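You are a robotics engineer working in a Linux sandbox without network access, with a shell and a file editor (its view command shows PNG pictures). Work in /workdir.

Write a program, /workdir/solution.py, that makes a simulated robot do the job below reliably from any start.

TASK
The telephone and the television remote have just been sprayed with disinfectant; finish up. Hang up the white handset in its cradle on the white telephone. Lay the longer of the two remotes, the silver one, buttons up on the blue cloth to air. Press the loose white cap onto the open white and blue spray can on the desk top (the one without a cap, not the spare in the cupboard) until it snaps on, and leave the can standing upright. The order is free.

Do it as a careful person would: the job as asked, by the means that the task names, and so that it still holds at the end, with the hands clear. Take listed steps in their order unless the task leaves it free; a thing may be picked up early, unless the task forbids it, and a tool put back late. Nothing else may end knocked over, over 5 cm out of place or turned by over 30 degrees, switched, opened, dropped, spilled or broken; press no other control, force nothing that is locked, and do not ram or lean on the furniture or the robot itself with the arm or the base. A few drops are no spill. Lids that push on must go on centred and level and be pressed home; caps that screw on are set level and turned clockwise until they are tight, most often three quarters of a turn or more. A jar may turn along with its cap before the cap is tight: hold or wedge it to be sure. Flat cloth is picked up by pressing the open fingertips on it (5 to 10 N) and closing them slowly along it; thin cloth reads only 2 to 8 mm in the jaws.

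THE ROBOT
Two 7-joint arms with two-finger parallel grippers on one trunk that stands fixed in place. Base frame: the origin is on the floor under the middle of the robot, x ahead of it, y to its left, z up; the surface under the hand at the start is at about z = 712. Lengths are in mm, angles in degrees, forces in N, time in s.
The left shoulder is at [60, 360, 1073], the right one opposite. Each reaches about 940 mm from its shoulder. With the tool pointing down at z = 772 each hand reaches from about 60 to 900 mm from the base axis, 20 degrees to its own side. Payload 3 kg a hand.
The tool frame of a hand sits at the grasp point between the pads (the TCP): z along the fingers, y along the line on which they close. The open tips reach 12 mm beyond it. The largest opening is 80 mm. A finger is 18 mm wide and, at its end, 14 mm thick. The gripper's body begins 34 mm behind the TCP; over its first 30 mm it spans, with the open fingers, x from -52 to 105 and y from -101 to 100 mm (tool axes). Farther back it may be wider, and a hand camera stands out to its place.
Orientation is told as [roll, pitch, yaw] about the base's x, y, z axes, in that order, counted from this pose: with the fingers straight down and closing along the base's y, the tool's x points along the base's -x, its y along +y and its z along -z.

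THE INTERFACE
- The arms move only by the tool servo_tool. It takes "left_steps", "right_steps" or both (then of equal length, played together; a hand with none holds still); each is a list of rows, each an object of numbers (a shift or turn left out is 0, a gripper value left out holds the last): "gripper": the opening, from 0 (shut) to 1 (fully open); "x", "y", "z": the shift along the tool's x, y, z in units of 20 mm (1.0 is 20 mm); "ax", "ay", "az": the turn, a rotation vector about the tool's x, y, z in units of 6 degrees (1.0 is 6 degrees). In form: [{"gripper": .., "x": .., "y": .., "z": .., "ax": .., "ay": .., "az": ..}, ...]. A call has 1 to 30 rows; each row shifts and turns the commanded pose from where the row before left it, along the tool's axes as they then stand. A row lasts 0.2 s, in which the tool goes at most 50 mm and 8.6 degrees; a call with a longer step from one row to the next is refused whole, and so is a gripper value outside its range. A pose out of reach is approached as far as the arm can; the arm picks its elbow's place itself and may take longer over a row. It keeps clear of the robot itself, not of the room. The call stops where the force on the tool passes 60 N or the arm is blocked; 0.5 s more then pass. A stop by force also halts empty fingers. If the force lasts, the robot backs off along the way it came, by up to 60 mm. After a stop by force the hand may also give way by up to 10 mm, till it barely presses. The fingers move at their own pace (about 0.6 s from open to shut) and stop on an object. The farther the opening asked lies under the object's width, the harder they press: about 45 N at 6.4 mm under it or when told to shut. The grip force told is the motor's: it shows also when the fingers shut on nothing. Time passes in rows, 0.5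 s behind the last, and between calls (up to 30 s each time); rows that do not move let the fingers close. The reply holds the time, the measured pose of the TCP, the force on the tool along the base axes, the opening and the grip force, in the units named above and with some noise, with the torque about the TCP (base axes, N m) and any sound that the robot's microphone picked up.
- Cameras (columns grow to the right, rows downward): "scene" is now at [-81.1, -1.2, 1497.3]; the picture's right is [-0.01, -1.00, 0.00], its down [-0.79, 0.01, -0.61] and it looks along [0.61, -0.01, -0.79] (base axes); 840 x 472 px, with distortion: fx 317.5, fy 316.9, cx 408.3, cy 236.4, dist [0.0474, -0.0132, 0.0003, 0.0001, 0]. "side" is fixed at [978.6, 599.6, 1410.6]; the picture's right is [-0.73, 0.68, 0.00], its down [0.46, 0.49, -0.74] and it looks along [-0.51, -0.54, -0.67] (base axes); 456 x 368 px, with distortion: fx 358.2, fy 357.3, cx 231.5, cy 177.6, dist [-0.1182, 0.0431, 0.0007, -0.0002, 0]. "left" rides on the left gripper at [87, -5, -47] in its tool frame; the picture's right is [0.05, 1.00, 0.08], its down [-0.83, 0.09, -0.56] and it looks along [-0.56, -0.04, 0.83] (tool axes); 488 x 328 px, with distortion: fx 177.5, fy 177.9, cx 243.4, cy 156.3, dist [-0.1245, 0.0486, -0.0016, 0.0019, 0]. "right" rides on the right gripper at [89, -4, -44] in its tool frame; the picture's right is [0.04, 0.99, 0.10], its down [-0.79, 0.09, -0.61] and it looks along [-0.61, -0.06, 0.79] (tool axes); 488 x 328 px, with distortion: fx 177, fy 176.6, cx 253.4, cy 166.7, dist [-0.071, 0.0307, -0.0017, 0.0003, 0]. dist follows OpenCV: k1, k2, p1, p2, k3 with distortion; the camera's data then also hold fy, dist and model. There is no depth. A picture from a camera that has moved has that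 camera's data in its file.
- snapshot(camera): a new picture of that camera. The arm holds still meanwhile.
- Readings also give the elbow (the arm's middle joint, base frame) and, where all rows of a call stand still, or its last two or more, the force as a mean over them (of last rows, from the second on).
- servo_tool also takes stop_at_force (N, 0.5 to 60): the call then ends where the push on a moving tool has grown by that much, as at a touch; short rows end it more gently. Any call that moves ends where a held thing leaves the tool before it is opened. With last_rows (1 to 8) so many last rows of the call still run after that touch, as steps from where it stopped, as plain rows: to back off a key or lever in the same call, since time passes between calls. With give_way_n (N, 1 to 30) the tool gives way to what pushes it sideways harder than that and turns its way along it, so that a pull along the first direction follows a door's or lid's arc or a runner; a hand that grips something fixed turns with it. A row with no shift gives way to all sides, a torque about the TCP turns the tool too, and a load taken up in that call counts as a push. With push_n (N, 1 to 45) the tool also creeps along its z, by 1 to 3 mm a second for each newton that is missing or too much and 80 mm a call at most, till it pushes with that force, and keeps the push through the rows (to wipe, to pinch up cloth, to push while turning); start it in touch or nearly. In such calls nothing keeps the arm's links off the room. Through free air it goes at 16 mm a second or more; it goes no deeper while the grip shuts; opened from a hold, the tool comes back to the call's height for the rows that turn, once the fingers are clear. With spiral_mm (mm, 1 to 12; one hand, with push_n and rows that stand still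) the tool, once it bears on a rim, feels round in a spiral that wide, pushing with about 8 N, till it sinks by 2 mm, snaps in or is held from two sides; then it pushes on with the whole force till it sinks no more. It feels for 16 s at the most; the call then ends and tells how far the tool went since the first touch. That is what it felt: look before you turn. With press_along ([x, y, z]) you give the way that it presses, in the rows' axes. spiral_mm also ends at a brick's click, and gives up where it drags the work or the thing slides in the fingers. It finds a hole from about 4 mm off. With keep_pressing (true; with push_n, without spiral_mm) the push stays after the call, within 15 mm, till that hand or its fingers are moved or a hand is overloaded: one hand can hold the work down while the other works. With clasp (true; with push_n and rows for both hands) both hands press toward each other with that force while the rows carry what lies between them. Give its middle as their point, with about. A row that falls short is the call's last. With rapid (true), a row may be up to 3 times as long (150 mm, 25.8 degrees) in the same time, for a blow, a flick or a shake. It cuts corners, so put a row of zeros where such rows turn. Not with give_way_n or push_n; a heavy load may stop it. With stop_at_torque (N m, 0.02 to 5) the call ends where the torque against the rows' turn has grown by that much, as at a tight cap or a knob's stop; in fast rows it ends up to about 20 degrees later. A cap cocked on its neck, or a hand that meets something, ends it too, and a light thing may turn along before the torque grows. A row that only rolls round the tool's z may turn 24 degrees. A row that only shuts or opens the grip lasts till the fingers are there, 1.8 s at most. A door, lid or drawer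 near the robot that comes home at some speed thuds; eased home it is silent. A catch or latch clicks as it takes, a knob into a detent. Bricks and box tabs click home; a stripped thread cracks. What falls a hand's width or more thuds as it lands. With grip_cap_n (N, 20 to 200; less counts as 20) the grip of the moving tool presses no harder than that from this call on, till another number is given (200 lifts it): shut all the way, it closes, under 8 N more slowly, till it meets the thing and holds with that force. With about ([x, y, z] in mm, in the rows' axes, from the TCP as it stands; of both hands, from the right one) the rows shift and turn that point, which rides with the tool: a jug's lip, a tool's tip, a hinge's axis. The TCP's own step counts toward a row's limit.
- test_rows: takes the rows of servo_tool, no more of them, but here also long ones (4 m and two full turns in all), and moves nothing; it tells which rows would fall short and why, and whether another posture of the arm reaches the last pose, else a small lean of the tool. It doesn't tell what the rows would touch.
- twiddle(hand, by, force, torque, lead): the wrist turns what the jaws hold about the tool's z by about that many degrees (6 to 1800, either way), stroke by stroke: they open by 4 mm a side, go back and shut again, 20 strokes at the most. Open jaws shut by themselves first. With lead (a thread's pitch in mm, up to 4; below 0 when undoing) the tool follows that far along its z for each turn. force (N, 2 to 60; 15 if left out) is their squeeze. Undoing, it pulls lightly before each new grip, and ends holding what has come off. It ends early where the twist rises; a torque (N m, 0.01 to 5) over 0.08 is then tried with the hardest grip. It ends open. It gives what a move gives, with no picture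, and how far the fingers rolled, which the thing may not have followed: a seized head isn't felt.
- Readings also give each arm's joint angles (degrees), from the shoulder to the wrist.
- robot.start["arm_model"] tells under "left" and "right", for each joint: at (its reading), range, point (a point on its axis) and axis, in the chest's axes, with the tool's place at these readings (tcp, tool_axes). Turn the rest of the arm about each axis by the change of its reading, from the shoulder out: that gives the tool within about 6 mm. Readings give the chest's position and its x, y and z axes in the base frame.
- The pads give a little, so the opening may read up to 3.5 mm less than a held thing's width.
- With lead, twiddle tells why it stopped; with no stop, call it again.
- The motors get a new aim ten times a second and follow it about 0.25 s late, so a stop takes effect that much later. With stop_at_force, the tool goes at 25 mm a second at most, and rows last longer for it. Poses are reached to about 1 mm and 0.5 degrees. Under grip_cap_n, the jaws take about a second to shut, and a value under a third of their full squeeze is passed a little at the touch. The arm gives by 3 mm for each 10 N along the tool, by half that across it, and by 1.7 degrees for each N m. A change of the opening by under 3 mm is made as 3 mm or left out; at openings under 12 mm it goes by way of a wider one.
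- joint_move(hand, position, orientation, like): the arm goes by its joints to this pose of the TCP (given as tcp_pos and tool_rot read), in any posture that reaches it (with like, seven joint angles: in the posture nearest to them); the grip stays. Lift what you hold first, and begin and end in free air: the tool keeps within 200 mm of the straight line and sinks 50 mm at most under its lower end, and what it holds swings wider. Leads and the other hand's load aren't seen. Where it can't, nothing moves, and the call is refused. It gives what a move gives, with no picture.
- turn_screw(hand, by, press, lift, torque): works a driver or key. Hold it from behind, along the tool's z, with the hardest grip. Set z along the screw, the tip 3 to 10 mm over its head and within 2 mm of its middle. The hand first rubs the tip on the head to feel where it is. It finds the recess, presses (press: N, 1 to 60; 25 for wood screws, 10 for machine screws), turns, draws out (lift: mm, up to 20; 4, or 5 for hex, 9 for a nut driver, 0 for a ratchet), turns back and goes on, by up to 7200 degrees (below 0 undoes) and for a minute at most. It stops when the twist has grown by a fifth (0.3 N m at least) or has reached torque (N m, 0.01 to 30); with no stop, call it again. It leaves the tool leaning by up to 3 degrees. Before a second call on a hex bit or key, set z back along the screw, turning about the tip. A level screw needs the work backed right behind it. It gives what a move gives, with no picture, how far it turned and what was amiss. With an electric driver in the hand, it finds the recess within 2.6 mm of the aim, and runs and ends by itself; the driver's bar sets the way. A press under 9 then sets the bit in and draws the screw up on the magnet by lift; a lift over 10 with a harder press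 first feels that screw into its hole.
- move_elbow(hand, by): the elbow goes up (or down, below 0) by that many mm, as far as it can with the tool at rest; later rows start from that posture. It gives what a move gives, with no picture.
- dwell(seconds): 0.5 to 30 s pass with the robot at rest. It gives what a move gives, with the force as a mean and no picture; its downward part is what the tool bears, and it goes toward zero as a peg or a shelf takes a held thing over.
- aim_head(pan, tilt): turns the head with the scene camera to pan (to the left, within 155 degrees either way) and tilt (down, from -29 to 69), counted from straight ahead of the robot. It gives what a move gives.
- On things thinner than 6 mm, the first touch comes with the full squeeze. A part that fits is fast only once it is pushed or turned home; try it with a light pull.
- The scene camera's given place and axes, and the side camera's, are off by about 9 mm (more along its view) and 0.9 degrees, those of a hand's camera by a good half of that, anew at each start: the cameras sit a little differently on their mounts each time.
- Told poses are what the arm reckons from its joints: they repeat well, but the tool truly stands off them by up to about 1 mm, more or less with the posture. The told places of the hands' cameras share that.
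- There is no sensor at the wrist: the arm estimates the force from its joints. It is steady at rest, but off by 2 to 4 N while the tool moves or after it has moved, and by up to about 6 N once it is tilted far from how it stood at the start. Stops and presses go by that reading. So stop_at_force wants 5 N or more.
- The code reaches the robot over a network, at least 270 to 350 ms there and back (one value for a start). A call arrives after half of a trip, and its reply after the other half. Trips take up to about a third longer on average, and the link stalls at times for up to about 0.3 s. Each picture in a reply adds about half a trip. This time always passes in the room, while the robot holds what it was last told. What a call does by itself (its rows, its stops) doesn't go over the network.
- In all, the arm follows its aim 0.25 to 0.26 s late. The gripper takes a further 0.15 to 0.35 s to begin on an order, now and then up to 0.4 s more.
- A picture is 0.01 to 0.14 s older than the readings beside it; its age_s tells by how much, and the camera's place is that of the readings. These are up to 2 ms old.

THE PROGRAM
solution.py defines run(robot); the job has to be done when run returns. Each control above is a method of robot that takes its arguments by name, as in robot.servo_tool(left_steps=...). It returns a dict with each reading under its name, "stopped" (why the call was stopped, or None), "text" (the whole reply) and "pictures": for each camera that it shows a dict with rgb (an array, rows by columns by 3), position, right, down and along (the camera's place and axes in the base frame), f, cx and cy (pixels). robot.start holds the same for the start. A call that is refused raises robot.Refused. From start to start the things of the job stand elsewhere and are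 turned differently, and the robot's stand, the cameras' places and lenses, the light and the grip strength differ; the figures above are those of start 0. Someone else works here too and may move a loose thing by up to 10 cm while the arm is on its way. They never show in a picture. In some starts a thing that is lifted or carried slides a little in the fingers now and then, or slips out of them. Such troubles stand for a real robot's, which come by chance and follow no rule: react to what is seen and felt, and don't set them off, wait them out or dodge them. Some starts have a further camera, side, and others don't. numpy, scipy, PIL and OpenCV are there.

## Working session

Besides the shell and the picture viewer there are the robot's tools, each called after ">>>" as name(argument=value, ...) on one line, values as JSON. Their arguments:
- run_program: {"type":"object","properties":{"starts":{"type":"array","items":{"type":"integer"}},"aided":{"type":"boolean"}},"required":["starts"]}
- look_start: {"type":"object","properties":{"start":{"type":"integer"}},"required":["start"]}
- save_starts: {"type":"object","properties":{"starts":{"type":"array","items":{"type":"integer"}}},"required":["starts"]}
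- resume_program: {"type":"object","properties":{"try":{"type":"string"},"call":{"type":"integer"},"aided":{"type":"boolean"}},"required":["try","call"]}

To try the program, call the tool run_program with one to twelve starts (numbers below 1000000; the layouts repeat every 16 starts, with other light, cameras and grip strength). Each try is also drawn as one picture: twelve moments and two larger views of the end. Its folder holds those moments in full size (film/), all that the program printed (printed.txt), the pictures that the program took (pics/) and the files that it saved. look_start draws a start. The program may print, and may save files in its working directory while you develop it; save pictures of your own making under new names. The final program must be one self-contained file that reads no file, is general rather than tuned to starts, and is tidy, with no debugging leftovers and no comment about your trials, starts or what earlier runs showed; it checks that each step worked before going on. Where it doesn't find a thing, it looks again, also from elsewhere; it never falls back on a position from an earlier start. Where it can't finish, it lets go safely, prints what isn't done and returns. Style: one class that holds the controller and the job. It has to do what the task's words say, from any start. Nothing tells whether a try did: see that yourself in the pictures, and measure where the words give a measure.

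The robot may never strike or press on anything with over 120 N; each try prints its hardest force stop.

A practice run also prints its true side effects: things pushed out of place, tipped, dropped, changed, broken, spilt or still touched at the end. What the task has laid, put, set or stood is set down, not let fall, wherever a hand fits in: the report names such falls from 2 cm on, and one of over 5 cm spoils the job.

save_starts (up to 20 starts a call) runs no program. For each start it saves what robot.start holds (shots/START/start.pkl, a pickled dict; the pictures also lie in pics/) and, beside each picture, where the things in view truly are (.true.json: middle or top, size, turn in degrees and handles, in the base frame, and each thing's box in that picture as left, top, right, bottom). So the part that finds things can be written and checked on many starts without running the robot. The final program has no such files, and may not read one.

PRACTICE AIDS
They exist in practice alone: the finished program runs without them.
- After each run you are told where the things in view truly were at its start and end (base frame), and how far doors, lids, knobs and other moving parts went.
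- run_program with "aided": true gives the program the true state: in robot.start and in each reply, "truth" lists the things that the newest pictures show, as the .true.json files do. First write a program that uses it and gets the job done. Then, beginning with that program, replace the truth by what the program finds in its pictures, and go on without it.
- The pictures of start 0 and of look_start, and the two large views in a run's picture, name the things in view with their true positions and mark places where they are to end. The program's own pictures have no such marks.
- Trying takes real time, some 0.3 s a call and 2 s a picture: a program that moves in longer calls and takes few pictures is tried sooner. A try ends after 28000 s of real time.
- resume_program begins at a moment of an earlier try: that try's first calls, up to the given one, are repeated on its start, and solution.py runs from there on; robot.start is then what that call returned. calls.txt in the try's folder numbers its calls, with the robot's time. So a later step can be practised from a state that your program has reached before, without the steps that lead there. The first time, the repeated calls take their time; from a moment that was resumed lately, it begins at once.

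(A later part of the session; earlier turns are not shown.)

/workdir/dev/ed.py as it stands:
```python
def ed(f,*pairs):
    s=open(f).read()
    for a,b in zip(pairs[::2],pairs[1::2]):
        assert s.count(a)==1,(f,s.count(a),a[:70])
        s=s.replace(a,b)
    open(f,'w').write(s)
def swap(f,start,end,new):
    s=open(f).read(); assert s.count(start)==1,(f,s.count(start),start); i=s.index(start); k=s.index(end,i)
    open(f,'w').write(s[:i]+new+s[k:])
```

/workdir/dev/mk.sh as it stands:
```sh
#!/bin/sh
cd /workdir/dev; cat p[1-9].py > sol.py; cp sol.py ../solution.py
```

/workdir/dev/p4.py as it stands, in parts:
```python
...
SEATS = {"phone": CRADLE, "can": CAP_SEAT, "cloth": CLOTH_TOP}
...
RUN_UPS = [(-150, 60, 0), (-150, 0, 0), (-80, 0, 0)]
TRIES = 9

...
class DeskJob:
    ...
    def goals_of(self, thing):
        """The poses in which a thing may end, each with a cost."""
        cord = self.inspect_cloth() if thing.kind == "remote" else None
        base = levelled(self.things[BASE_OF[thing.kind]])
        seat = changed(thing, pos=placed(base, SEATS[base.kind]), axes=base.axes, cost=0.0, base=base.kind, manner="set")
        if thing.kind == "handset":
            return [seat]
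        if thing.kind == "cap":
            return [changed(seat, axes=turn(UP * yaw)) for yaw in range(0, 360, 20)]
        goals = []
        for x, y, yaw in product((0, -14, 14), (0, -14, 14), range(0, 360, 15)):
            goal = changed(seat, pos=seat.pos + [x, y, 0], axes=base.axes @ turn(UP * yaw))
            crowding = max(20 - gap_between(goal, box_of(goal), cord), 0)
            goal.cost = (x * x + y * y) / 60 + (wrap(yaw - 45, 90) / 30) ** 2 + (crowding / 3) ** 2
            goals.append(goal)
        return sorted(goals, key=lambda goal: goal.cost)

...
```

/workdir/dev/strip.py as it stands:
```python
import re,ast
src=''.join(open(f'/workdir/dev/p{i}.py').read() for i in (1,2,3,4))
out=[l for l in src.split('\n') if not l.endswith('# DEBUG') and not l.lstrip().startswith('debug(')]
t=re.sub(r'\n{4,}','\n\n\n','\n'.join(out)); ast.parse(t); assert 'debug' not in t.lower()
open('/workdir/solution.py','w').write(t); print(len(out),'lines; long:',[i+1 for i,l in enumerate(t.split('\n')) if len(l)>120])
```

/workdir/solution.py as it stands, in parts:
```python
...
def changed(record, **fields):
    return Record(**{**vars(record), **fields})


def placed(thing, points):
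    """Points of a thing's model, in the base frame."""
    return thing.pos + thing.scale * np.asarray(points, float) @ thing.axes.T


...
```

View /workdir/dev/v.png

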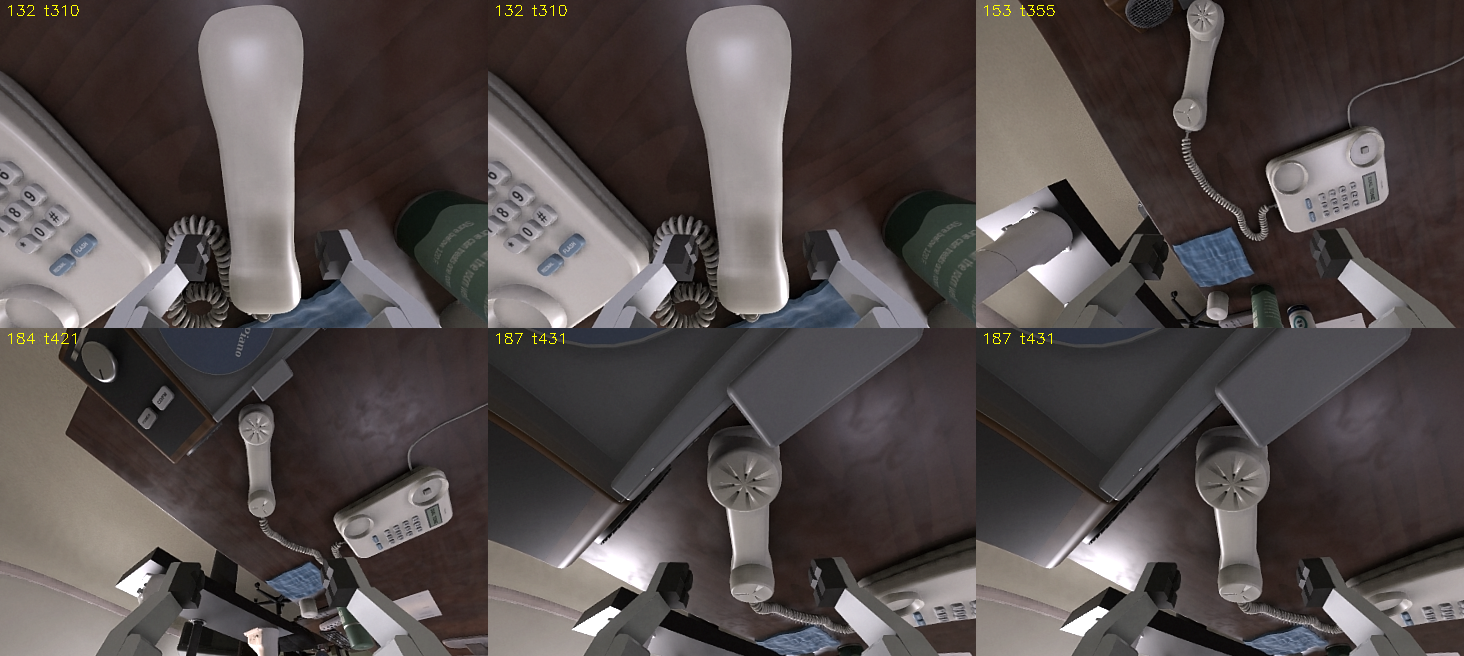

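```bash
cd /workdir/dev; python - <<'E'
from ed import *
ed('p4.py','TRIES = 9','TRIES = 12',
'''        seat = changed(thing, pos=placed(base, SEATS[base.kind]), axes=base.axes, cost=0.0, base=base.kind, manner="set")
''','''        seat = changed(thing, pos=placed(base, SEATS[base.kind]), axes=base.axes, cost=0, base=base.kind, manner="set")
''')
E
cd ..; sh dev/mk.sh; python dev/strip.py; wc solution.py; sed -n 1,98p solution.py; cat dev/p2.py
```

```text
1609 lines; long: []
 1606  9808 82821 solution.py
"""Hang up the handset, lay the long remote on the cloth and snap the cap onto the spray can.

The robot surveys the desk with its head and both hand cameras, works out from these pictures how
the cameras truly sit, and finds each thing by fitting its outline. Lengths are in mm, angles in
degrees, forces in N; places are in the base frame unless said otherwise.
"""
from functools import partial
from itertools import product
from types import SimpleNamespace as Record

import cv2
import numpy as np
from scipy.ndimage import binary_opening, gaussian_filter1d, label, maximum_filter
from scipy.optimize import least_squares
from scipy.spatial.distance import cdist
from scipy.spatial.transform import Rotation

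UP = np.array([0.0, 0.0, 1.0])
TOOL_DOWN = np.diag([-1.0, 1.0, -1.0])
SIDE = {"left": 1, "right": -1}
OTHER = {"left": "right", "right": "left"}
FULL_OPENING = 80.0
OFF_PICTURE = -99.0


# ---------------------------------------------------------------- geometry

def unit(vectors):
    return vectors / np.maximum(np.linalg.norm(vectors, axis=-1, keepdims=True), 1e-9)


def wrap(angle, period=360.0):
    return (angle + period / 2) % period - period / 2


def turn(vector):
    """The rotation matrix of a rotation vector."""
    return cv2.Rodrigues(np.radians(np.asarray(vector, float)))[0]


def turn_of(matrix):
    return Rotation.from_matrix(matrix).as_rotvec(degrees=True)


def heading(vector):
    return float(np.degrees(np.arctan2(vector[1], vector[0])))


def changed(record, **fields):
    return Record(**{**vars(record), **fields})


def placed(thing, points):
    """Points of a thing's model, in the base frame."""
    return thing.pos + thing.scale * np.asarray(points, float) @ thing.axes.T


def raised(pose, height):
    return changed(pose, pos=pose.pos + UP * height)


def at_height(pose, z):
    return raised(pose, z - pose.pos[2])


def relative(frame, pose):
    """A pose as seen from another."""
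    return changed(pose, pos=(pose.pos - frame.pos) @ frame.axes, axes=frame.axes.T @ pose.axes)


def carried(frame, pose):
    """A pose given relative to another, in the base frame."""
    return changed(pose, pos=frame.pos + frame.axes @ pose.pos, axes=frame.axes @ pose.axes)


def level_distance(a, b):
    return float(np.linalg.norm(a[:2] - b[:2]))


def lean_of(thing):
    return float(np.degrees(np.arccos(np.clip(thing.axes[2, 2], -1, 1))))


def levelled(thing):
    """A thing set quite upright, if it is nearly so."""
    return changed(thing, axes=turn(UP * heading(thing.axes[:, 0]))) if lean_of(thing) < 4 else thing


def grid(middle, half, step, z):
    """A level grid of points, with x along its rows and y along its columns."""
    xs, ys = (np.arange(middle[i] - half[i], middle[i] + half[i] + 1e-6, step) for i in (0, 1))
    x, y = np.meshgrid(xs, ys, indexing="ij")
    return np.stack([x, y, np.full(x.shape, float(z))], -1)


def spacing_of(plane):
    return plane[1, 0, 0] - plane[0, 0, 0]



def freedoms(shift=0.0, rise=0.0, tilt=0.0, yaw=0.0, growth=0.0):
    moves = np.diag([shift, shift, rise, tilt, tilt, yaw, growth])
    return moves[moves.any(1)]


# ---------------------------------------------------------------- finding things

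def colours(view, points):
    """Log colours of points in a view; NaN where it has no clear sight of them from above."""
    pixels = project(view, points)
    seen = (read(view.clear, pixels) > 0.99) & (unit(view.pos - points)[..., 2] > 0.3)
    return np.where(seen[..., None], np.log(read(view.rgb, pixels) + 12), np.nan)


def quantile(stack, share=0.5):
    """The value that this share of the stack lies under, along its first axis and leaving out NaN."""
    ordered = np.sort(stack, 0)
    rank = share * np.maximum(np.isfinite(ordered).sum(0, keepdims=True) - 1, 0)
    return sum(np.take_along_axis(ordered, k.astype(int), 0)[0] for k in (np.floor(rank), np.ceil(rank))) / 2


def light_map(views, plane, share=0.5):
    """How much lighter than the desk each point of a plane is; a small share leaves out gloss."""
    maps = [colours(view, plane).mean(2) for view in views]
    return quantile([m - np.nanpercentile(m, 25) if np.isfinite(m).any() else m for m in maps], share)


def blue_map(views, plane):
    """How much bluer than white each point of a plane is."""
    image = quantile([colours(view, plane) for view in views])
    light, blue = image.mean(2), image[..., 2] - image[..., 0]
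    return blue - np.median(blue[light >= np.nanpercentile(light, 98.5)]) if np.isfinite(light).any() else blue


def find_cloth(views, plane, scale):
    """The cloth: the largest blue patch, whose pieces may be parted by what lies on it."""
    step = spacing_of(plane)
    blue = blue_map(views, plane + CLOTH_TOP)
    area = (scale * CLOTH_SIDE / step) ** 2
    bluest = np.sort(np.nan_to_num(blue), None)[-int(0.3 * area)]
    mask = binary_opening(blue > max(0.22, bluest - 0.22), iterations=round(8 / step))
    labels, count = label(maximum_filter(mask, round(70 / step)))
    if not count:
        return None
    points = plane[mask & (labels == np.bincount(labels[mask], blue[mask]).argmax())]
    if not 0.3 < len(points) / area < 2:
        return None
    middle, _, yaw = cv2.minAreaRect(points[:, :2].astype(np.float32))
    return Record(kind="cloth", pos=np.array([*middle, plane[0, 0, 2]]), axes=turn(UP * yaw), scale=scale, sure=True)


def footprint(kind, scale, yaw, step):
    """A template that answers to a light thing on a dark ground."""
    radius = scale * np.linalg.norm(np.vstack(SHAPES[kind])[:, :2], axis=1).max()
    border = round((9 + 0.1 * radius) / step)
    half = int(radius / step) + border + 1
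    inside = np.zeros((2 * half + 1,) * 2, np.float32)
    for part in SHAPES[kind]:
        corners = (part @ turn(UP * yaw).T)[:, 1::-1] * scale / step + half
        cv2.fillConvexPoly(inside, cv2.convexHull(np.round(corners * 16).astype(np.int32)), 1.0, shift=4)
    around = cv2.dilate(inside, cv2.getStructuringElement(cv2.MORPH_ELLIPSE, (2 * border + 1,) * 2)) - inside
    return inside / inside.sum() - around / around.sum()


def light_likeness(views, kind, desk, scale, yaws):
    """For each yaw and each point of the desk: how much it looks as if this light thing lay there."""
    light = light_map(views, desk + UP * 0.62 * scale * BOUNDS[kind][1, 2])
    light = np.clip(np.nan_to_num(light, nan=0.4), 0, None).astype(np.float32)
    return np.array([cv2.filter2D(light, -1, footprint(kind, scale, yaw, spacing_of(desk))) for yaw in yaws])


def can_likeness(views, kind, desk, scale):
    """For each point of the desk: how well the colours above it match those of this can."""
    cues = []
    for view in views:
        ground = colours(view, desk).reshape(-1, 3)
        if np.isnan(ground).all():
            continue
        toward = unit((view.pos - desk) * [1, 1, 0])
        tones = np.array([colours(view, desk + scale * (UP * z + toward * radius)) for z, radius in CAN_FRONT[kind]])
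        red, green, blue = np.moveaxis(tones - np.nanpercentile(ground, 35, axis=0), -1, 0)
        light = (red + green + blue) / 3
        if kind == "can":
            label, band, top = light[:3].mean(0), light[3:5].mean(0), light[5:].mean(0)
            cue = np.min([label, top, label - band + 0.1, 1.5 * (blue - red)[3:5].mean(0)], 0)
        elif kind == "green can":
            cue = 1.5 * np.sort(2 * green - red - blue - 0.15, 0)[:3].mean(0)
        else:
            cue = np.sort(np.minimum(3 * (green - red), 2 * (0.25 - light)), 0)[:3].mean(0)
        cues.append(np.clip(cue, 0, 0.5))
    likeness = np.nansum(cues, 0) / (np.isfinite(cues).sum(0) + 0.5) + np.zeros(desk.shape[:2])
    return cv2.GaussianBlur(likeness, (0, 0), 10 / spacing_of(desk))[None]


def candidates(views, kind, desk, scale, count=5):
    """The likeliest poses of a thing that stands on one of these points of the desk."""
    yaws = np.arange(0, 1 if kind in ROUND else 180, 7.5)
    scores = can_likeness(views, kind, desk, scale) if kind in CAN_FRONT else \
        light_likeness(views, kind, desk, scale, yaws)
    best = scores.max(0)
    peaks = map(tuple, np.argwhere((best == maximum_filter(best, 13)) & (best > 0.08)))
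    return [Record(kind=kind, pos=desk[at], axes=turn(UP * yaws[scores[:, at[0], at[1]].argmax()]), scale=scale,
                   likeness=best[at]) for at in sorted(peaks, key=lambda at: -best[at])[:count]]


def without(view, *things):
    """The view with these things marked as blocking it."""
    view = changed(view, clear=view.clear.copy())
    for thing in things:
        parts = SHAPES[thing.kind]
        for part in [np.vstack(parts)] if thing.kind in ROUND else parts:
            blank(view, placed(thing, part + 1.5 * unit(part - part.mean(0))))
    return view


def turned_round(thing):
    """A thing turned end for end."""
    turned = changed(thing, axes=thing.axes @ turn([0, 180, 0] if thing.kind == "cap" else UP * 180))
    return changed(turned, pos=turned.pos + centre_of(thing) - centre_of(turned))


def merit_of(fit):
    """How much to believe a fit; most things lie upright."""
    return (fit.support + 0.08 * (lean_of(fit) < 5)) * fit.likeness ** 0.3


def fit_tumbled(views, guesses):
    """The best fits of a thing that may lie any way up, and askew, at one of these places."""
    moves = freedoms(shift=10, rise=6, tilt=10, yaw=8)
    fits = [fit_outline(views, resting(guess, guess.axes @ axes, guess.pos), moves, (12, 8, 5, 3))
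            for guess in guesses for axes in ATTITUDES[guess.kind]]
    return [fit_outline(views, fit, moves, (8, 5, 5, 3, 2, 2)) for fit in sorted(fits, key=merit_of)[-4:]]


def lightness(views, thing, points):
    """The log brightness at points of a thing's model, as the darker views have it."""
    tones = np.array([colours(view, placed(thing, points)).mean(1) for view in views])
    seen = np.isfinite(tones).any(0)
    return np.nanpercentile(tones[:, seen], 30, axis=0).mean() if seen.any() else np.nan


def hollowness(view, cap):
    """How much a view speaks for the cap's open end being where the model has it: a light rim, an uneven inside."""
    eye = (view.pos - cap.pos) @ cap.axes
    rim = lathe([(0, 1.0)])
    tones = colours(view, placed(cap, rim * np.reshape([6, 12, 18, 20, 22, 24, 25, 26, 27], (-1, 1, 1)))).mean(2)
    if unit(eye)[2] > -0.25 or np.isnan(tones).any():
        return 0.0
    ridge = (tones[5:].max(0) - tones[2:5].mean(0))[rim @ unit(eye) < 0.1].mean()
    sharpness = view.focal[0] * eye[2] / (eye @ eye)
    return 5 * sharpness ** 2 * float(np.clip(ridge + tones[:3].std() - 0.14, -0.15, 0.15))


def cord_likeness(views, handset):
    """How much it looks as if something thin and light came out of the handset's cord end."""
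    fan = np.array(list(product([-1], np.linspace(-0.3, 0.3, 5), np.linspace(-0.4, 0.2, 5))))
    points = placed(handset, [-94, 0, 24] + fan * np.arange(4, 18, 2)[:, None, None])
    cues = []
    for view in views:
        size = 2 * round(11 * view.focal[0] / np.linalg.norm(points[0, 0] - view.pos)) + 1
        disc = cv2.getStructuringElement(cv2.MORPH_ELLIPSE, (size, size))
        thin, pixels = cv2.morphologyEx(np.log(view.grey + 12), cv2.MORPH_TOPHAT, disc), project(view, points)
        cues.append(np.where(read(without(view, handset).clear, pixels) > 0.99, read(thin, pixels), np.nan))
    return np.log(np.nan_to_num(quantile(cues, 0.4)).max(1).mean() + 0.05)


def right_way_round(views, thing):
    """Tell a thing's two ends apart: the handset's by its cord, the phone's by its display, the cap's by its hollow."""
    ways = (thing, turned_round(thing))
    if thing.kind == "handset":
        merits = [cord_likeness(views, way) for way in ways]
    elif thing.kind == "phone":
        merits = [-lightness(views, way, [(x, y, 32) for x in (62, 74) for y in (-15, -28, -42, -55)]) for way in ways]
    elif thing.kind == "cap":
        merits = [sum(hollowness(view, way) for view in views) + 0.18 * way.axes[2, 2] for way in ways]
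    else:
        merits = [1.0, 0.0]
    return changed(ways[int(merits[1] > merits[0])], sure=bool(abs(merits[0] - merits[1]) > 0.2))


def shows_buttons(views, remote):
    keys = [(x, y, 23) for x in (41, 59) for y in (-10.5, 10.5)]
    face = [(x, 0, 22) for x in (50, 68, 72, 90)]
    return any(lightness(views, way, face) - lightness(views, way, keys) > 0.15
               for way in (remote, turned_round(remote)))
```

```bash
cd /workdir; sed -n 420,470p dev/p1.py; cat dev/p3.py
```

```text
# ---------------------------------------------------------------- the arms

SHOULDER = {hand: np.array([60.0, 360.0 * side, 1073.0]) for hand, side in SIDE.items()}
FLANGE_BACK, WRIST_OFFSET, FOREARM_OFFSET, LIMB_RADIUS = 207.0, 88.0, 62.0, 54.0
TIGHT_FOLD, EASY_STRETCH, FULL_STRETCH = 235.0, 675.0, 714.0
PALM = ((-22, -102, -110), (22, 102, -34))
HAND_BOXES = [PALM, ((-54, -48, -110), (32, 48, -49)), ((30, -28, -115), (106, 22, -36)),
              ((-60, -60, -210), (60, 60, -105))]
FINGER_ROOM, FINGERTIP = 15.0, 12.0
# Where things may be held. The roll turns the tool round the thing's length, the pitches lean it about its closing
# line, and the setbacks draw it back. The risk counts only if the thing is lifted.
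Hold = partial(Record, roll=0, yaws=(0, 180), setbacks=(0,), risk=0)
HOLDS = {
    "handset": [Hold(x=x, z=31, width=38 + (x / 27) ** 4, roll=roll, pitches=(0, 10, 18, 25, 32), setbacks=(0, 6),
                     risk=(roll / 5) ** 2 + 4 * bool(roll))
                for x in (0, -15, 15, -28, 28, -38, 38) for roll in (0, -10, 10, -18, 18, -26, 26)]
    + [Hold(x=side * x, z=31, width=width, roll=roll, pitches=(-25, -12, 0, 14, 27), setbacks=(4, 10), risk=80)
       for side in (1, -1) for roll, x, width in ((0, 43, 43), (90, 26, 21.5), (-90, 26, 21.5), (180, 45, 44))],
    "remote": [Hold(x=x, z=15, width=46.5, pitches=(0, 10, 20, 30)) for x in (0, -15, 15, -30, 30, -55, 55, -75, 75)],
    "cap": [Hold(x=0, z=24, width=53.5, yaws=range(0, 360, 20), pitches=range(-180, 180, 12), setbacks=(2, 6, 10))],
}


def tool_pose(pos, yaw, pitch=0.0, roll=0.0):
    return Record(pos=np.array(pos, float), axes=turn(UP * yaw) @ turn([0, pitch, 0]) @ turn([roll, 0, 0]) @ TOOL_DOWN)


def angles_of(hand, pose):
    """Yaw, pitch and roll, with the yaw counted within the range that the wrist turns through."""
    roll, pitch, yaw = Rotation.from_matrix(pose.axes @ TOOL_DOWN).as_euler("xyz", degrees=True)
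    midway = heading(pose.pos - SHOULDER[hand]) - 45 * SIDE[hand]
    return np.array([midway + wrap(yaw - midway), pitch, roll])


def arm_at(hand, pose):
    """Where flange and wrist are at a tool pose, how far the arm stretches and its wrist twists."""
    flange = pose.pos - FLANGE_BACK * pose.axes[:, 2]
    inward = unit((SHOULDER[hand] - flange) @ pose.axes * [1, 1, 0])
    wrist = flange + WRIST_OFFSET * pose.axes @ inward
    return Record(flange=flange, wrist=wrist, stretch=np.linalg.norm(wrist - SHOULDER[hand]),
                  twist=abs(wrap(heading(inward) + 45 * SIDE[hand])))


def drawn_in(hand, pose, stretch=FULL_STRETCH - 10):
    """The pose, shifted level toward the shoulder as far as is needed to reach it."""
    for _ in range(4):
        excess = max(arm_at(hand, pose).stretch - stretch, 0)
        pose = changed(pose, pos=pose.pos + excess * unit((SHOULDER[hand] - pose.pos) * [1, 1, 0]))
    return pose


def backed_off(pose):
    return changed(pose, pos=pose.pos - 130 * pose.axes[:, 2])


def between(hand, start, end, shares):
    """Tool poses at these shares of the way from start to end."""
    first, last = angles_of(hand, start), angles_of(hand, end)
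    return [tool_pose(start.pos + share * (end.pos - start.pos), *(first + share * (last - first)))
            for share in shares]


def rows_through(poses):
    steps = [relative(a, b) for a, b in zip(poses, poses[1:])]
    return [dict(zip(("x", "y", "z", "ax", "ay", "az"), np.r_[step.pos / 20, turn_of(step.axes) / 6].tolist()))
            for step in steps]


def finger_boxes(opening):
    return [np.sort([(-10, side * opening / 2, -34), (10, side * (opening / 2 + thickness), end)], 0)
            for side in (1, -1) for thickness, end in ((14, FINGERTIP), (27, -FINGERTIP))]


def box_points(box, margin):
    """A lattice of points that fills a box and a margin round it."""
    return np.array(list(product(*np.linspace(np.subtract(box[0], margin), np.add(box[1], margin), 7).T)))


def gap_between(frame, boxes, points):
    """The least distance between points and boxes that are given relative to a frame."""
    local = ((points - frame.pos) @ frame.axes)[:, None]
    low, high = np.array(boxes).transpose(1, 0, 2)
    outside = np.maximum(np.maximum(low - local, local - high), 0)
    return float(np.sqrt((outside * outside).sum(2).min(initial=1e6)))


def box_of(thing):
    return [thing.scale * BOUNDS[thing.kind]]


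def surface_of(thing):
    """Points that stand for a thing when keeping clear of it."""
    points = []
    for part in SHAPES[thing.kind]:
        rim = cv2.convexHull(part[:, :2].astype(np.float32))[:, 0]
        rim = np.vstack([rim, rim[:1]])
        run = np.r_[0, np.cumsum(np.linalg.norm(np.diff(rim, axis=0), axis=1))]
        rim = np.column_stack([np.interp(np.arange(0, run[-1], 14), run, column) for column in rim.T])
        top = part[:, 2].max()
        rings = [(1, z) for z in np.arange(top, part[:, 2].min(), -30)] + [(0.6, top), (0.2, top)]
        points += [np.c_[rim.mean(0) + size * (rim - rim.mean(0)), np.full(len(rim), z)] for size, z in rings]
    points = np.vstack(points)
    return placed(thing, points[np.unique(np.round(points / 12), axis=0, return_index=True)[1]])


def clearances(hand, pose, opening, obstacles):
    """How far the hand, the wrist and the forearm stay from the desk and from each thing on it."""
    arm = arm_at(hand, pose)
    forearm = np.linspace(arm.wrist, 0.7 * arm.wrist + 0.3 * SHOULDER[hand], 6)
    inner_side = SIDE[hand] * unit(np.cross(arm.wrist - arm.flange, pose.axes[:, 2]))
    limbs = np.vstack([arm.flange, (arm.flange + arm.wrist) / 2, forearm, forearm + FOREARM_OFFSET * inner_side])
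    lowest = min(pose.pos[2] + (HAND_BOXES * pose.axes[2]).min(1).sum(1).min(), limbs[:, 2].min() - LIMB_RADIUS)
    boxes = HAND_BOXES + finger_boxes(opening)
    return np.array([lowest - obstacles.desk]
                    + [min(gap_between(pose, boxes, points), cdist(limbs, points).min() - LIMB_RADIUS)
                       for points in obstacles.things if level_distance(points[0], pose.pos) < 520])


def strain(hand, pose, opening, obstacles):
    """What a tool pose costs in lean, stretch, twist and nearness to things; infinite if it won't do."""
    lean = 180 - lean_of(pose)
    if lean > 62:
        return np.inf
    arm = arm_at(hand, pose)
    if arm.stretch > FULL_STRETCH or arm.twist > 152:
        return np.inf
    gaps = clearances(hand, pose, opening, obstacles)
    if gaps.min() < 5:
        return np.inf
    excesses = np.r_[lean / 17, (arm.stretch - EASY_STRETCH) / 8, (TIGHT_FOLD - arm.stretch) / 5,
                     (arm.twist - 115) / 20, (28 - gaps) / 5]
    return float((np.maximum(excesses, 0) ** 2).sum())


def grasps_of(thing):
    """The ways to hold a thing: tool poses relative to it, each with a hand, an opening and a cost."""
    grasps, own = [], np.vstack(SHAPES[thing.kind]) * thing.scale
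    for hold in HOLDS[thing.kind]:
        point, width = np.array([hold.x, 0, hold.z]) * thing.scale, hold.width * thing.scale
        for yaw, pitch in product(hold.yaws, hold.pitches):
            axes = turn([hold.roll, 0, 0]) @ tool_pose(UP, yaw, pitch).axes
            poses = [Record(pos=point - setback * axes[:, 2], axes=axes) for setback in hold.setbacks]
            grasps += [changed(pose, hand=hand, yaw=yaw, roll=hold.roll, cost=(hold.x / 12) ** 2, risk=hold.risk,
                               width=width, opening=min(width + FINGER_ROOM, FULL_OPENING))
                       for pose in poses if gap_between(pose, HAND_BOXES, own) > 2.5 for hand in SIDE][:2]
    return grasps


def held_by(grasp, thing):
    """A thing's pose relative to the tool that holds it by this grasp."""
    return relative(grasp, relative(thing, thing))


def presses_on(handset, side):
    """The ways to press open or shut fingertips on one side of the handset's back, in the form of grasps."""
    pitched = [(pitch, 0) for pitch in (0, 10, 20, 30, 40, 48, 55)]
    askew = list(product((-15, 0, 22, 42), (-40, -20, 20, 40)))
    places = [*product([46], (0, -25, 25), [13], (90, 270), pitched),
              *product([0], (-62, 62), [16], range(0, 360, 20), pitched + askew)]
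    presses = []
    for hand, (opening, x, y, yaw, lean) in product(SIDE, places):
        pose = tool_pose(handset.scale * np.array([x, side * y, 41.5]), yaw, *lean)
        tip = np.clip([0, -2 * side, -6] @ pose.axes, -1, 1) * [7, 11, FINGERTIP]
        presses.append(changed(pose, pos=pose.pos - pose.axes @ tip, hand=hand, width=None, opening=opening,
                               cost=40 + (x / 12) ** 2, risk=np.inf))
    return presses


def workable(thing, grasps, obstacles):
    """The grasps that work on a thing where it lies, cheapest first."""
    rated = [changed(grasp, cost=grasp.cost + strain(grasp.hand, carried(thing, grasp), grasp.opening, obstacles))
             for grasp in grasps]
    return sorted((grasp for grasp in rated if grasp.cost < np.inf), key=lambda grasp: grasp.cost)


def swing_cost(grasp, start, end):
    """A cost for the turn of the wrist between two poses of a thing; the handset winds up its cord."""
    first, last = (angles_of(grasp.hand, carried(pose, grasp))[0] for pose in (start, end))
    return ((last - first) / (45 if start.kind == "handset" else 90)) ** 2


def transfers(thing, grasps, goals, obstacles, slack=15.0):
    """The cheapest ways to take a thing by one of its workable grasps to one of the goals."""
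    found, best = [], np.inf
    for grasp, goal in product(grasps, goals):
        cost = grasp.cost + goal.cost + (0 if goal.manner == "slid" else grasp.risk)
        if cost > best + slack:
            continue
        if thing.kind in ROUND:
            goal = changed(goal, axes=goal.axes @ turn(UP * -grasp.yaw))
        cost += strain(grasp.hand, carried(goal, grasp), grasp.opening, obstacles)
        if cost < np.inf:
            found.append(Record(grasp=grasp, goal=goal, cost=cost + swing_cost(grasp, thing, goal)))
            best = min(best, found[-1].cost)
    return sorted(found, key=lambda way: way.cost)


def varied(grasps):
    """The two cheapest grasps for each hand, each side from which it comes and each part of the thing."""
    groups = {}
    for grasp in sorted(grasps, key=lambda grasp: grasp.cost):
        groups.setdefault((grasp.hand, *np.round(grasp.axes[:, 1:].flat), round(grasp.pos[0] / 45)), []).append(grasp)
    return sorted((grasp for group in groups.values() for grasp in group[:2]), key=lambda grasp: grasp.cost)


def onward_cost(grasp, goals, obstacles):
    """What it costs to take a thing on to a goal by this grasp; one from the side or below needs another turn."""
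    direct = min(strain(grasp.hand, carried(goal, grasp), grasp.opening, obstacles) for goal in goals[:18])
    return grasp.cost + grasp.risk + min(direct, 70) + max(118 - lean_of(grasp), 0)


def relays(thing, firsts, stops, goals, obstacles):
    """Ways to take a thing to a stop from which a new grasp has it easier to take it on toward a goal."""
    def from_above(grasps, pose):
        return [grasp for grasp in grasps if pose.axes[2] @ grasp.axes[:, 2] < -0.47]

    def prospect(pose):
        return min((grasp.cost + (swing_cost(grasp, pose, goals[0]) if len(goals) == 1 else 0)
                    for grasp in workable(pose, from_above(seconds, pose), obstacles)), default=np.inf)

    seconds = varied(changed(grasp, cost=onward_cost(grasp, goals, obstacles)) for grasp in grasps_of(thing))
    hopes = [(stop.cost + from_above(seconds, stop)[0].cost, stop) for stop in stops if from_above(firsts, stop)]
    present = prospect(thing) if thing.pos[2] < obstacles.desk + 100 else np.inf
    found, best = [], np.inf
    for hope, stop in sorted(hopes, key=lambda pair: pair[0]):
        if hope + firsts[0].cost > best + 10:
            break
        for way in transfers(thing, from_above(firsts, stop), [stop], obstacles, 0)[:1]:
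            if way.cost + hope - stop.cost < best + 10 and (onward := prospect(stop)) < present - 10:
                found.append(changed(way, cost=way.cost + onward))
                best = min(best, found[-1].cost)
    return found


def handovers(handset, grasps, point, goals, obstacles):
    """Ways to hold the handset out at a point, for the other hand to take it by its back or a quarter turn nearer."""
    boxes, found = HAND_BOXES + finger_boxes(60), []
    hand_points = np.vstack([box_points(box, 0) for box in boxes])
    for grasp, taker in product(grasps, grasps_of(handset)):
        if (taker.hand == grasp.hand or abs(taker.roll) != max(abs(grasp.roll) - 90, 0)
                or abs(taker.pos[0] - grasp.pos[0]) < 40
                or gap_between(grasp, boxes, taker.pos + hand_points @ taker.axes.T) < 6):
            continue
        halfway = turn([-taker.roll - wrap(grasp.roll - taker.roll) / 2, 0, 0])
        onward = 15 + onward_cost(taker, goals, obstacles)
        for yaw in range(0, 360, 30):
            meeting = changed(handset, pos=point, axes=turn(UP * yaw) @ halfway, manner="handed", taker=taker)
            if SIDE[grasp.hand] * meeting.axes[1] @ unit(taker.axes[:, 2] - grasp.axes[:, 2]) > 0.45:
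                meeting.cost = onward + strain(taker.hand, carried(meeting, taker), taker.opening, obstacles)
                found += transfers(handset, [grasp], [meeting], obstacles)
    return found


def way_is_clear(hand, start, end, held, opening, obstacles, margin):
    """Whether the hand and what it moves stay clear of the obstacles between two tool poses."""
    everything = np.vstack(obstacles.things)
    for pose in between(hand, start, end, np.linspace(0, 1, 21)):
        pose = drawn_in(hand, pose, FULL_STRETCH)
        if min(*clearances(hand, pose, opening, obstacles),
               gap_between(carried(pose, held), box_of(held), everything)) < margin:
            return False
    return True


def slides_freely(thing, stop, points):
    """Whether a thing can be drawn over the desk to a stop, by less than a third of a turn, past these points."""
    swing = wrap(heading(stop.axes[:, 0]) - heading(thing.axes[:, 0]))
    leeway = min(gap_between(thing, box_of(thing), points) - 2, 8)
    poses = (Record(pos=thing.pos + share * (stop.pos - thing.pos), axes=turn(UP * share * swing) @ thing.axes)
             for share in np.arange(0.1, 1, 0.1))
    return abs(swing) < 120 and all(gap_between(pose, box_of(thing), points) > max(leeway, 0) for pose in poses)
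```

```bash
cd /workdir; tail -22 solution.py; grep -n -i "debug" solution.py; python -m pyflakes solution.py 2>&1 | head; cp solution.py dev/final_a.py
```

```text
            is_down = any(self.set_down(goal, cord_pull) for cord_pull in (270, 305, 340))
        else:
            is_down = self.set_down(goal) or self.slip_off(goal)
        if not is_down:
            raise RuntimeError(f"the {kind} does not come down on the {goal.base or 'desk'}")
        self.fallen.discard(kind)
        if kind in HOME and goal.base:
            self.press_home(hand, kind)
        self.let_go()

    def press_home(self, hand, kind):
        """Press harder and harder till the thing is heard to go home, then ease off."""
        for force in HOME[kind].forces:
            if kind not in self.gone_home:
                self.press(hand, force)
        if kind not in self.gone_home:
            self.steer(hand, raised(self.pose(hand), -6), step=1, touch=7)
        self.press(hand, 4)


def run(robot):
    DeskJob(robot).run()
python3.13: No module named pyflakes
```

>>> run_program(starts=[208,209,210,211,212,213,214,215,217,218,219,220])

```text
start 208: the program ran to its end; ended at 464 s after 219 calls; force stops 0; side effects: none; picture: runs/037_start208/film.png
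truly, at the start (base frame, mm): telephone handset middle [572.0, 95.0, 733.0], turned -55.0 degrees; telephone cradle top [665.0, 323.0, 744.0], turned -91.0 degrees; television remote middle [349.0, -193.0, 723.0], turned 175.0 degrees; blue screen cloth middle [379.0, 176.0, 715.0], its own corners [[455.0, 250.0, 716.0], [309.0, 252.0, 715.0], [307.0, 107.0, 715.0], [451.0, 105.0, 715.0]], 100% lying open; disinfectant spray can middle [635.0, -61.0, 792.0], turned -64.0 degrees; disinfectant spray button middle [635.0, -61.0, 881.0], slid to -0.0 (shut 0.0, open 2.0); telephone flash key middle [615.0, 231.0, 746.0], slid to -0.0 (shut 0.0, open 2.0); green fogger cap middle [439.0, 17.0, 838.0], turned -122.0 degrees; telephone redial key middle [615.0, 261.0, 746.0], slid to -0.0 (shut 0.0, open 2.0); telephone hash key middle [641.0, 226.0, 746.0], slid to -0.0 (shut 0.0, open 2.0); telephone number zero key middle [641.0, 246.0, 746.0], slid to -0.0 (shut 0.0, open 2.0); telephone star key middle [642.0, 265.0, 746.0], slid to -0.0 (shut 0.0, open 2.0); telephone number nine key middle [660.0, 226.0, 746.0], slid to -0.0 (shut 0.0, open 2.0); coiled handset cord middle [471.0, 164.0, 723.0]; telephone number eight key middle [660.0, 245.0, 746.0], slid to -0.0 (shut 0.0, open 2.0); telephone number seven key middle [661.0, 265.0, 746.0], slid to -0.0 (shut 0.0, open 2.0)
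truly, at the end (base frame, mm): telephone handset middle [665.0, 322.0, 765.0], turned -91.0 degrees; telephone cradle top [665.0, 323.0, 744.0], turned -91.0 degrees; television remote middle [378.0, 176.0, 728.0], turned 135.0 degrees; blue screen cloth middle [379.0, 176.0, 715.0], its own corners [[454.0, 252.0, 715.0], [310.0, 251.0, 714.0], [307.0, 107.0, 715.0], [452.0, 105.0, 714.0]], 100% lying open; disinfectant spray can middle [637.0, -61.0, 792.0], turned -64.0 degrees; black cleaner cap middle [424.0, -404.0, 869.0], turned 174.0 degrees; stereo power button middle [489.0, 694.0, 797.0], slid to -0.0 (shut 0.0, open 2.0); stereo tuning knob middle [505.0, 748.0, 807.0], turned to 0.0 degrees (shut 0.0, open 270.0); black screen cleaner can middle [424.0, -404.0, 785.0], turned 174.0 degrees; second binder clip lever middle [459.0, -614.0, 733.0], turned to -0.0 degrees (shut 0.0, open 38.0); black dish middle [478.0, -614.0, 733.0], turned 179.0 degrees; binder clip middle [458.0, -609.0, 725.0], turned 5.0 degrees; first binder clip lever middle [497.0, -614.0, 733.0], turned to -0.0 degrees (shut 0.0, open 38.0)
truly, parts that move: disinfectant spray button slides from 0 (shut) to 2 (open) mm: -0 at the start, -0 to -0 on the way, -0 at the end; telephone flash key slides from 0 (shut) to 2 (open) mm: -0 at the start, -0 to -0 on the way, -0 at the end; telephone redial key slides from 0 (shut) to 2 (open) mm: -0 at the start, -0 to -0 on the way, -0 at the end; telephone hash key slides from 0 (shut) to 2 (open) mm: -0 at the start, -0 to -0 on the way, -0 at the end; telephone number zero key slides from 0 (shut) to 2 (open) mm: -0 at the start, -0 to -0 on the way, -0 at the end; telephone star key slides from 0 (shut) to 2 (open) mm: -0 at the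 start, -0 to -0 on the way, -0 at the end; telephone number nine key slides from 0 (shut) to 2 (open) mm: -0 at the start, -0 to -0 on the way, -0 at the end; telephone number eight key slides from 0 (shut) to 2 (open) mm: -0 at the start, -0 to -0 on the way, -0 at the end
All done.

start 209: the program ran to its end; ended at 478 s after 218 calls; force stops 0; side effects: none; picture: runs/037_start209/film.png
truly, at the start (base frame, mm): telephone handset middle [645.0, 121.0, 708.0], turned 126.0 degrees; telephone cradle top [647.0, 380.0, 719.0], turned -86.0 degrees; television remote middle [390.0, -123.0, 698.0], turned -11.0 degrees; blue screen cloth middle [380.0, 214.0, 691.0], its own corners [[448.0, 292.0, 691.0], [305.0, 282.0, 690.0], [316.0, 140.0, 690.0], [456.0, 151.0, 690.0]], 100% lying open; disinfectant spray can middle [586.0, -31.0, 766.0], turned -129.0 degrees; disinfectant spray button middle [586.0, -31.0, 853.0], slid to -0.0 (shut 0.0, open 2.0); green fogger cap middle [459.0, 85.0, 811.0], turned -142.0 degrees; telephone redial key middle [603.0, 316.0, 721.0], slid to -0.0 (shut 0.0, open 2.0); telephone star key middle [629.0, 322.0, 721.0], slid to -0.0 (shut 0.0, open 2.0); telephone flash key middle [605.0, 286.0, 721.0], slid to -0.0 (shut 0.0, open 2.0); telephone number zero key middle [630.0, 303.0, 721.0], slid to -0.0 (shut 0.0, open 2.0); telephone number seven key middle [648.0, 323.0, 721.0], slid to -0.0 (shut 0.0, open 2.0); telephone hash key middle [632.0, 284.0, 721.0], slid to -0.0 (shut 0.0, open 2.0); telephone number eight key middle [649.0, 304.0, 721.0], slid to -0.0 (shut 0.0, open 2.0); telephone number four key middle [666.0, 324.0, 721.0], slid to -0.0 (shut 0.0, open 2.0); green fogger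 can middle [459.0, 85.0, 748.0], turned -142.0 degrees
truly, at the end (base frame, mm): telephone handset middle [646.0, 380.0, 740.0], turned -86.0 degrees; telephone cradle top [647.0, 380.0, 719.0], turned -86.0 degrees; television remote middle [381.0, 212.0, 703.0], turned -42.0 degrees; blue screen cloth middle [380.0, 214.0, 691.0], its own corners [[448.0, 292.0, 691.0], [305.0, 281.0, 690.0], [315.0, 141.0, 690.0], [457.0, 151.0, 690.0]], 100% lying open; disinfectant spray can middle [587.0, -29.0, 766.0], turned -129.0 degrees; stereo power button middle [445.0, 728.0, 771.0], slid to -0.0 (shut 0.0, open 2.0); black cleaner cap middle [471.0, -349.0, 841.0], turned 179.0 degrees; stereo tuning knob middle [456.0, 782.0, 780.0], turned to 0.0 degrees (shut 0.0, open 270.0)
truly, parts that move: disinfectant spray button slides from 0 (shut) to 2 (open) mm: -0 at the start, -0 to -0 on the way, -0 at the end; telephone redial key slides from 0 (shut) to 2 (open) mm: -0 at the start, -0 to -0 on the way, -0 at the end; telephone star key slides from 0 (shut) to 2 (open) mm: -0 at the start, -0 to -0 on the way, -0 at the end; telephone flash key slides from 0 (shut) to 2 (open) mm: -0 at the start, -0 to -0 on the way, -0 at the end; telephone number zero key slides from 0 (shut) to 2 (open) mm: -0 at the start, -0 to -0 on the way, -0 at the end; telephone number seven key slides from 0 (shut) to 2 (open) mm: -0 at the start, -0 to -0 on the way, -0 at the end; telephone hash key slides from 0 (shut) to 2 (open) mm: -0 at the start, -0 to -0 on the way, -0 at the end; telephone number eight key slides from 0 (shut) to 2 (open) mm: -0 at the start, -0 to -0 on the way, -0 at the end
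All done.

start 210: the program ran to its end; ended at 523 s after 254 calls; force stops 0; side effects: none; picture: runs/037_start210/film.png
truly, at the start (base frame, mm): telephone handset middle [933.0, 150.0, 801.0], turned -16.0 degrees; telephone cradle top [692.0, 112.0, 811.0], turned -89.0 degrees; television remote middle [369.0, -447.0, 788.0], turned -159.0 degrees; blue screen cloth middle [385.0, -58.0, 779.0], its own corners [[465.0, 26.0, 780.0], [306.0, 22.0, 779.0], [309.0, -136.0, 779.0], [467.0, -133.0, 779.0]], 100% lying open; disinfectant spray can middle [722.0, -347.0, 863.0], turned -108.0 degrees; stereo tuning knob middle [504.0, 572.0, 880.0], turned to 0.0 degrees (shut 0.0, open 270.0); stereo power button middle [488.0, 512.0, 869.0], slid to -0.0 (shut 0.0, open 2.0); stereo source button middle [521.0, 513.0, 869.0], slid to -0.0 (shut 0.0, open 2.0); disinfectant spray button middle [722.0, -347.0, 960.0], slid to -0.0 (shut 0.0, open 3.0); stereo disc lid middle [625.0, 527.0, 870.0], turned to -0.0 degrees (shut 0.0, open 100.0); music disc middle [624.0, 536.0, 860.0], turned -149.0 degrees; stereo middle [626.0, 543.0, 940.0], turned 1.0 degrees; green fogger cap middle [448.0, -231.0, 913.0], turned -139.0 degrees; stereo play button middle [728.0, 516.0, 869.0], slid to -0.0 (shut 0.0, open 2.0); stereo back button middle [729.0, 487.0, 869.0], slid to -0.0 (shut 0.0, open 2.0); stereo volume knob middle [744.0, 575.0, 880.0], turned to 90.0 degrees (shut 0.0, open 270.0)
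truly, at the end (base frame, mm): telephone handset middle [691.0, 111.0, 834.0], turned -88.0 degrees; telephone cradle top [692.0, 112.0, 811.0], turned -89.0 degrees; television remote middle [382.0, -58.0, 793.0], turned 168.0 degrees; blue screen cloth middle [383.0, -57.0, 780.0], its own corners [[458.0, 31.0, 779.0], [303.0, 22.0, 779.0], [309.0, -136.0, 779.0], [468.0, -129.0, 779.0]], 100% lying open; disinfectant spray can middle [721.0, -347.0, 863.0], turned -108.0 degrees; black cleaner cap middle [453.0, -691.0, 948.0], turned 176.0 degrees; stereo tuning knob middle [504.0, 572.0, 880.0], turned to 0.0 degrees (shut 0.0, open 270.0); stereo power button middle [488.0, 512.0, 869.0], slid to -0.0 (shut 0.0, open 2.0); black screen cleaner can middle [453.0, -691.0, 855.0], turned 176.0 degrees; stereo source button middle [521.0, 513.0, 869.0], slid to -0.0 (shut 0.0, open 2.0); card case lid middle [455.0, -574.0, 787.0], turned to -0.0 degrees (shut 0.0, open 115.0); metal card case middle [456.0, -575.0, 781.0], turned -127.0 degrees; black memory stick middle [494.0, -674.0, 781.0], turned -177.0 degrees; stereo disc lid middle [625.0, 527.0, 870.0], turned to -0.0 degrees (shut 0.0, open 100.0); music disc middle [624.0, 536.0, 860.0], turned -149.0 degrees; stereo middle [626.0, 543.0, 940.0], turned 1.0 degrees
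truly, parts that move: stereo tuning knob turns from 0 (shut) to 270 (open) degrees: 0 at the start, 0 to 0 on the way, 0 at the end; stereo power button slides from 0 (shut) to 2 (open) mm: -0 at the start, -0 to -0 on the way, -0 at the end; stereo source button slides from 0 (shut) to 2 (open) mm: -0 at the start, -0 to -0 on the way, -0 at the end; disinfectant spray button slides from 0 (shut) to 3 (open) mm: -0 at the start, -0 to -0 on the way, -0 at the end; stereo disc lid turns from 0 (shut) to 100 (open) degrees: -0 at the start, -0 to -0 on the way, -0 at the end; stereo play button slides from 0 (shut) to 2 (open) mm: -0 at the start, -0 to -0 on the way, -0 at the end; stereo back button slides from 0 (shut) to 2 (open) mm: -0 at the start, -0 to -0 on the way, -0 at the end; stereo volume knob turns from 0 (shut) to 270 (open) degrees: 90 at the start, 90 to 90 on the way, 90 at the end
All done.

start 211: the program ran to its end; ended at 563 s after 257 calls; force stops 0; side effects: none; picture: runs/037_start211/film.png
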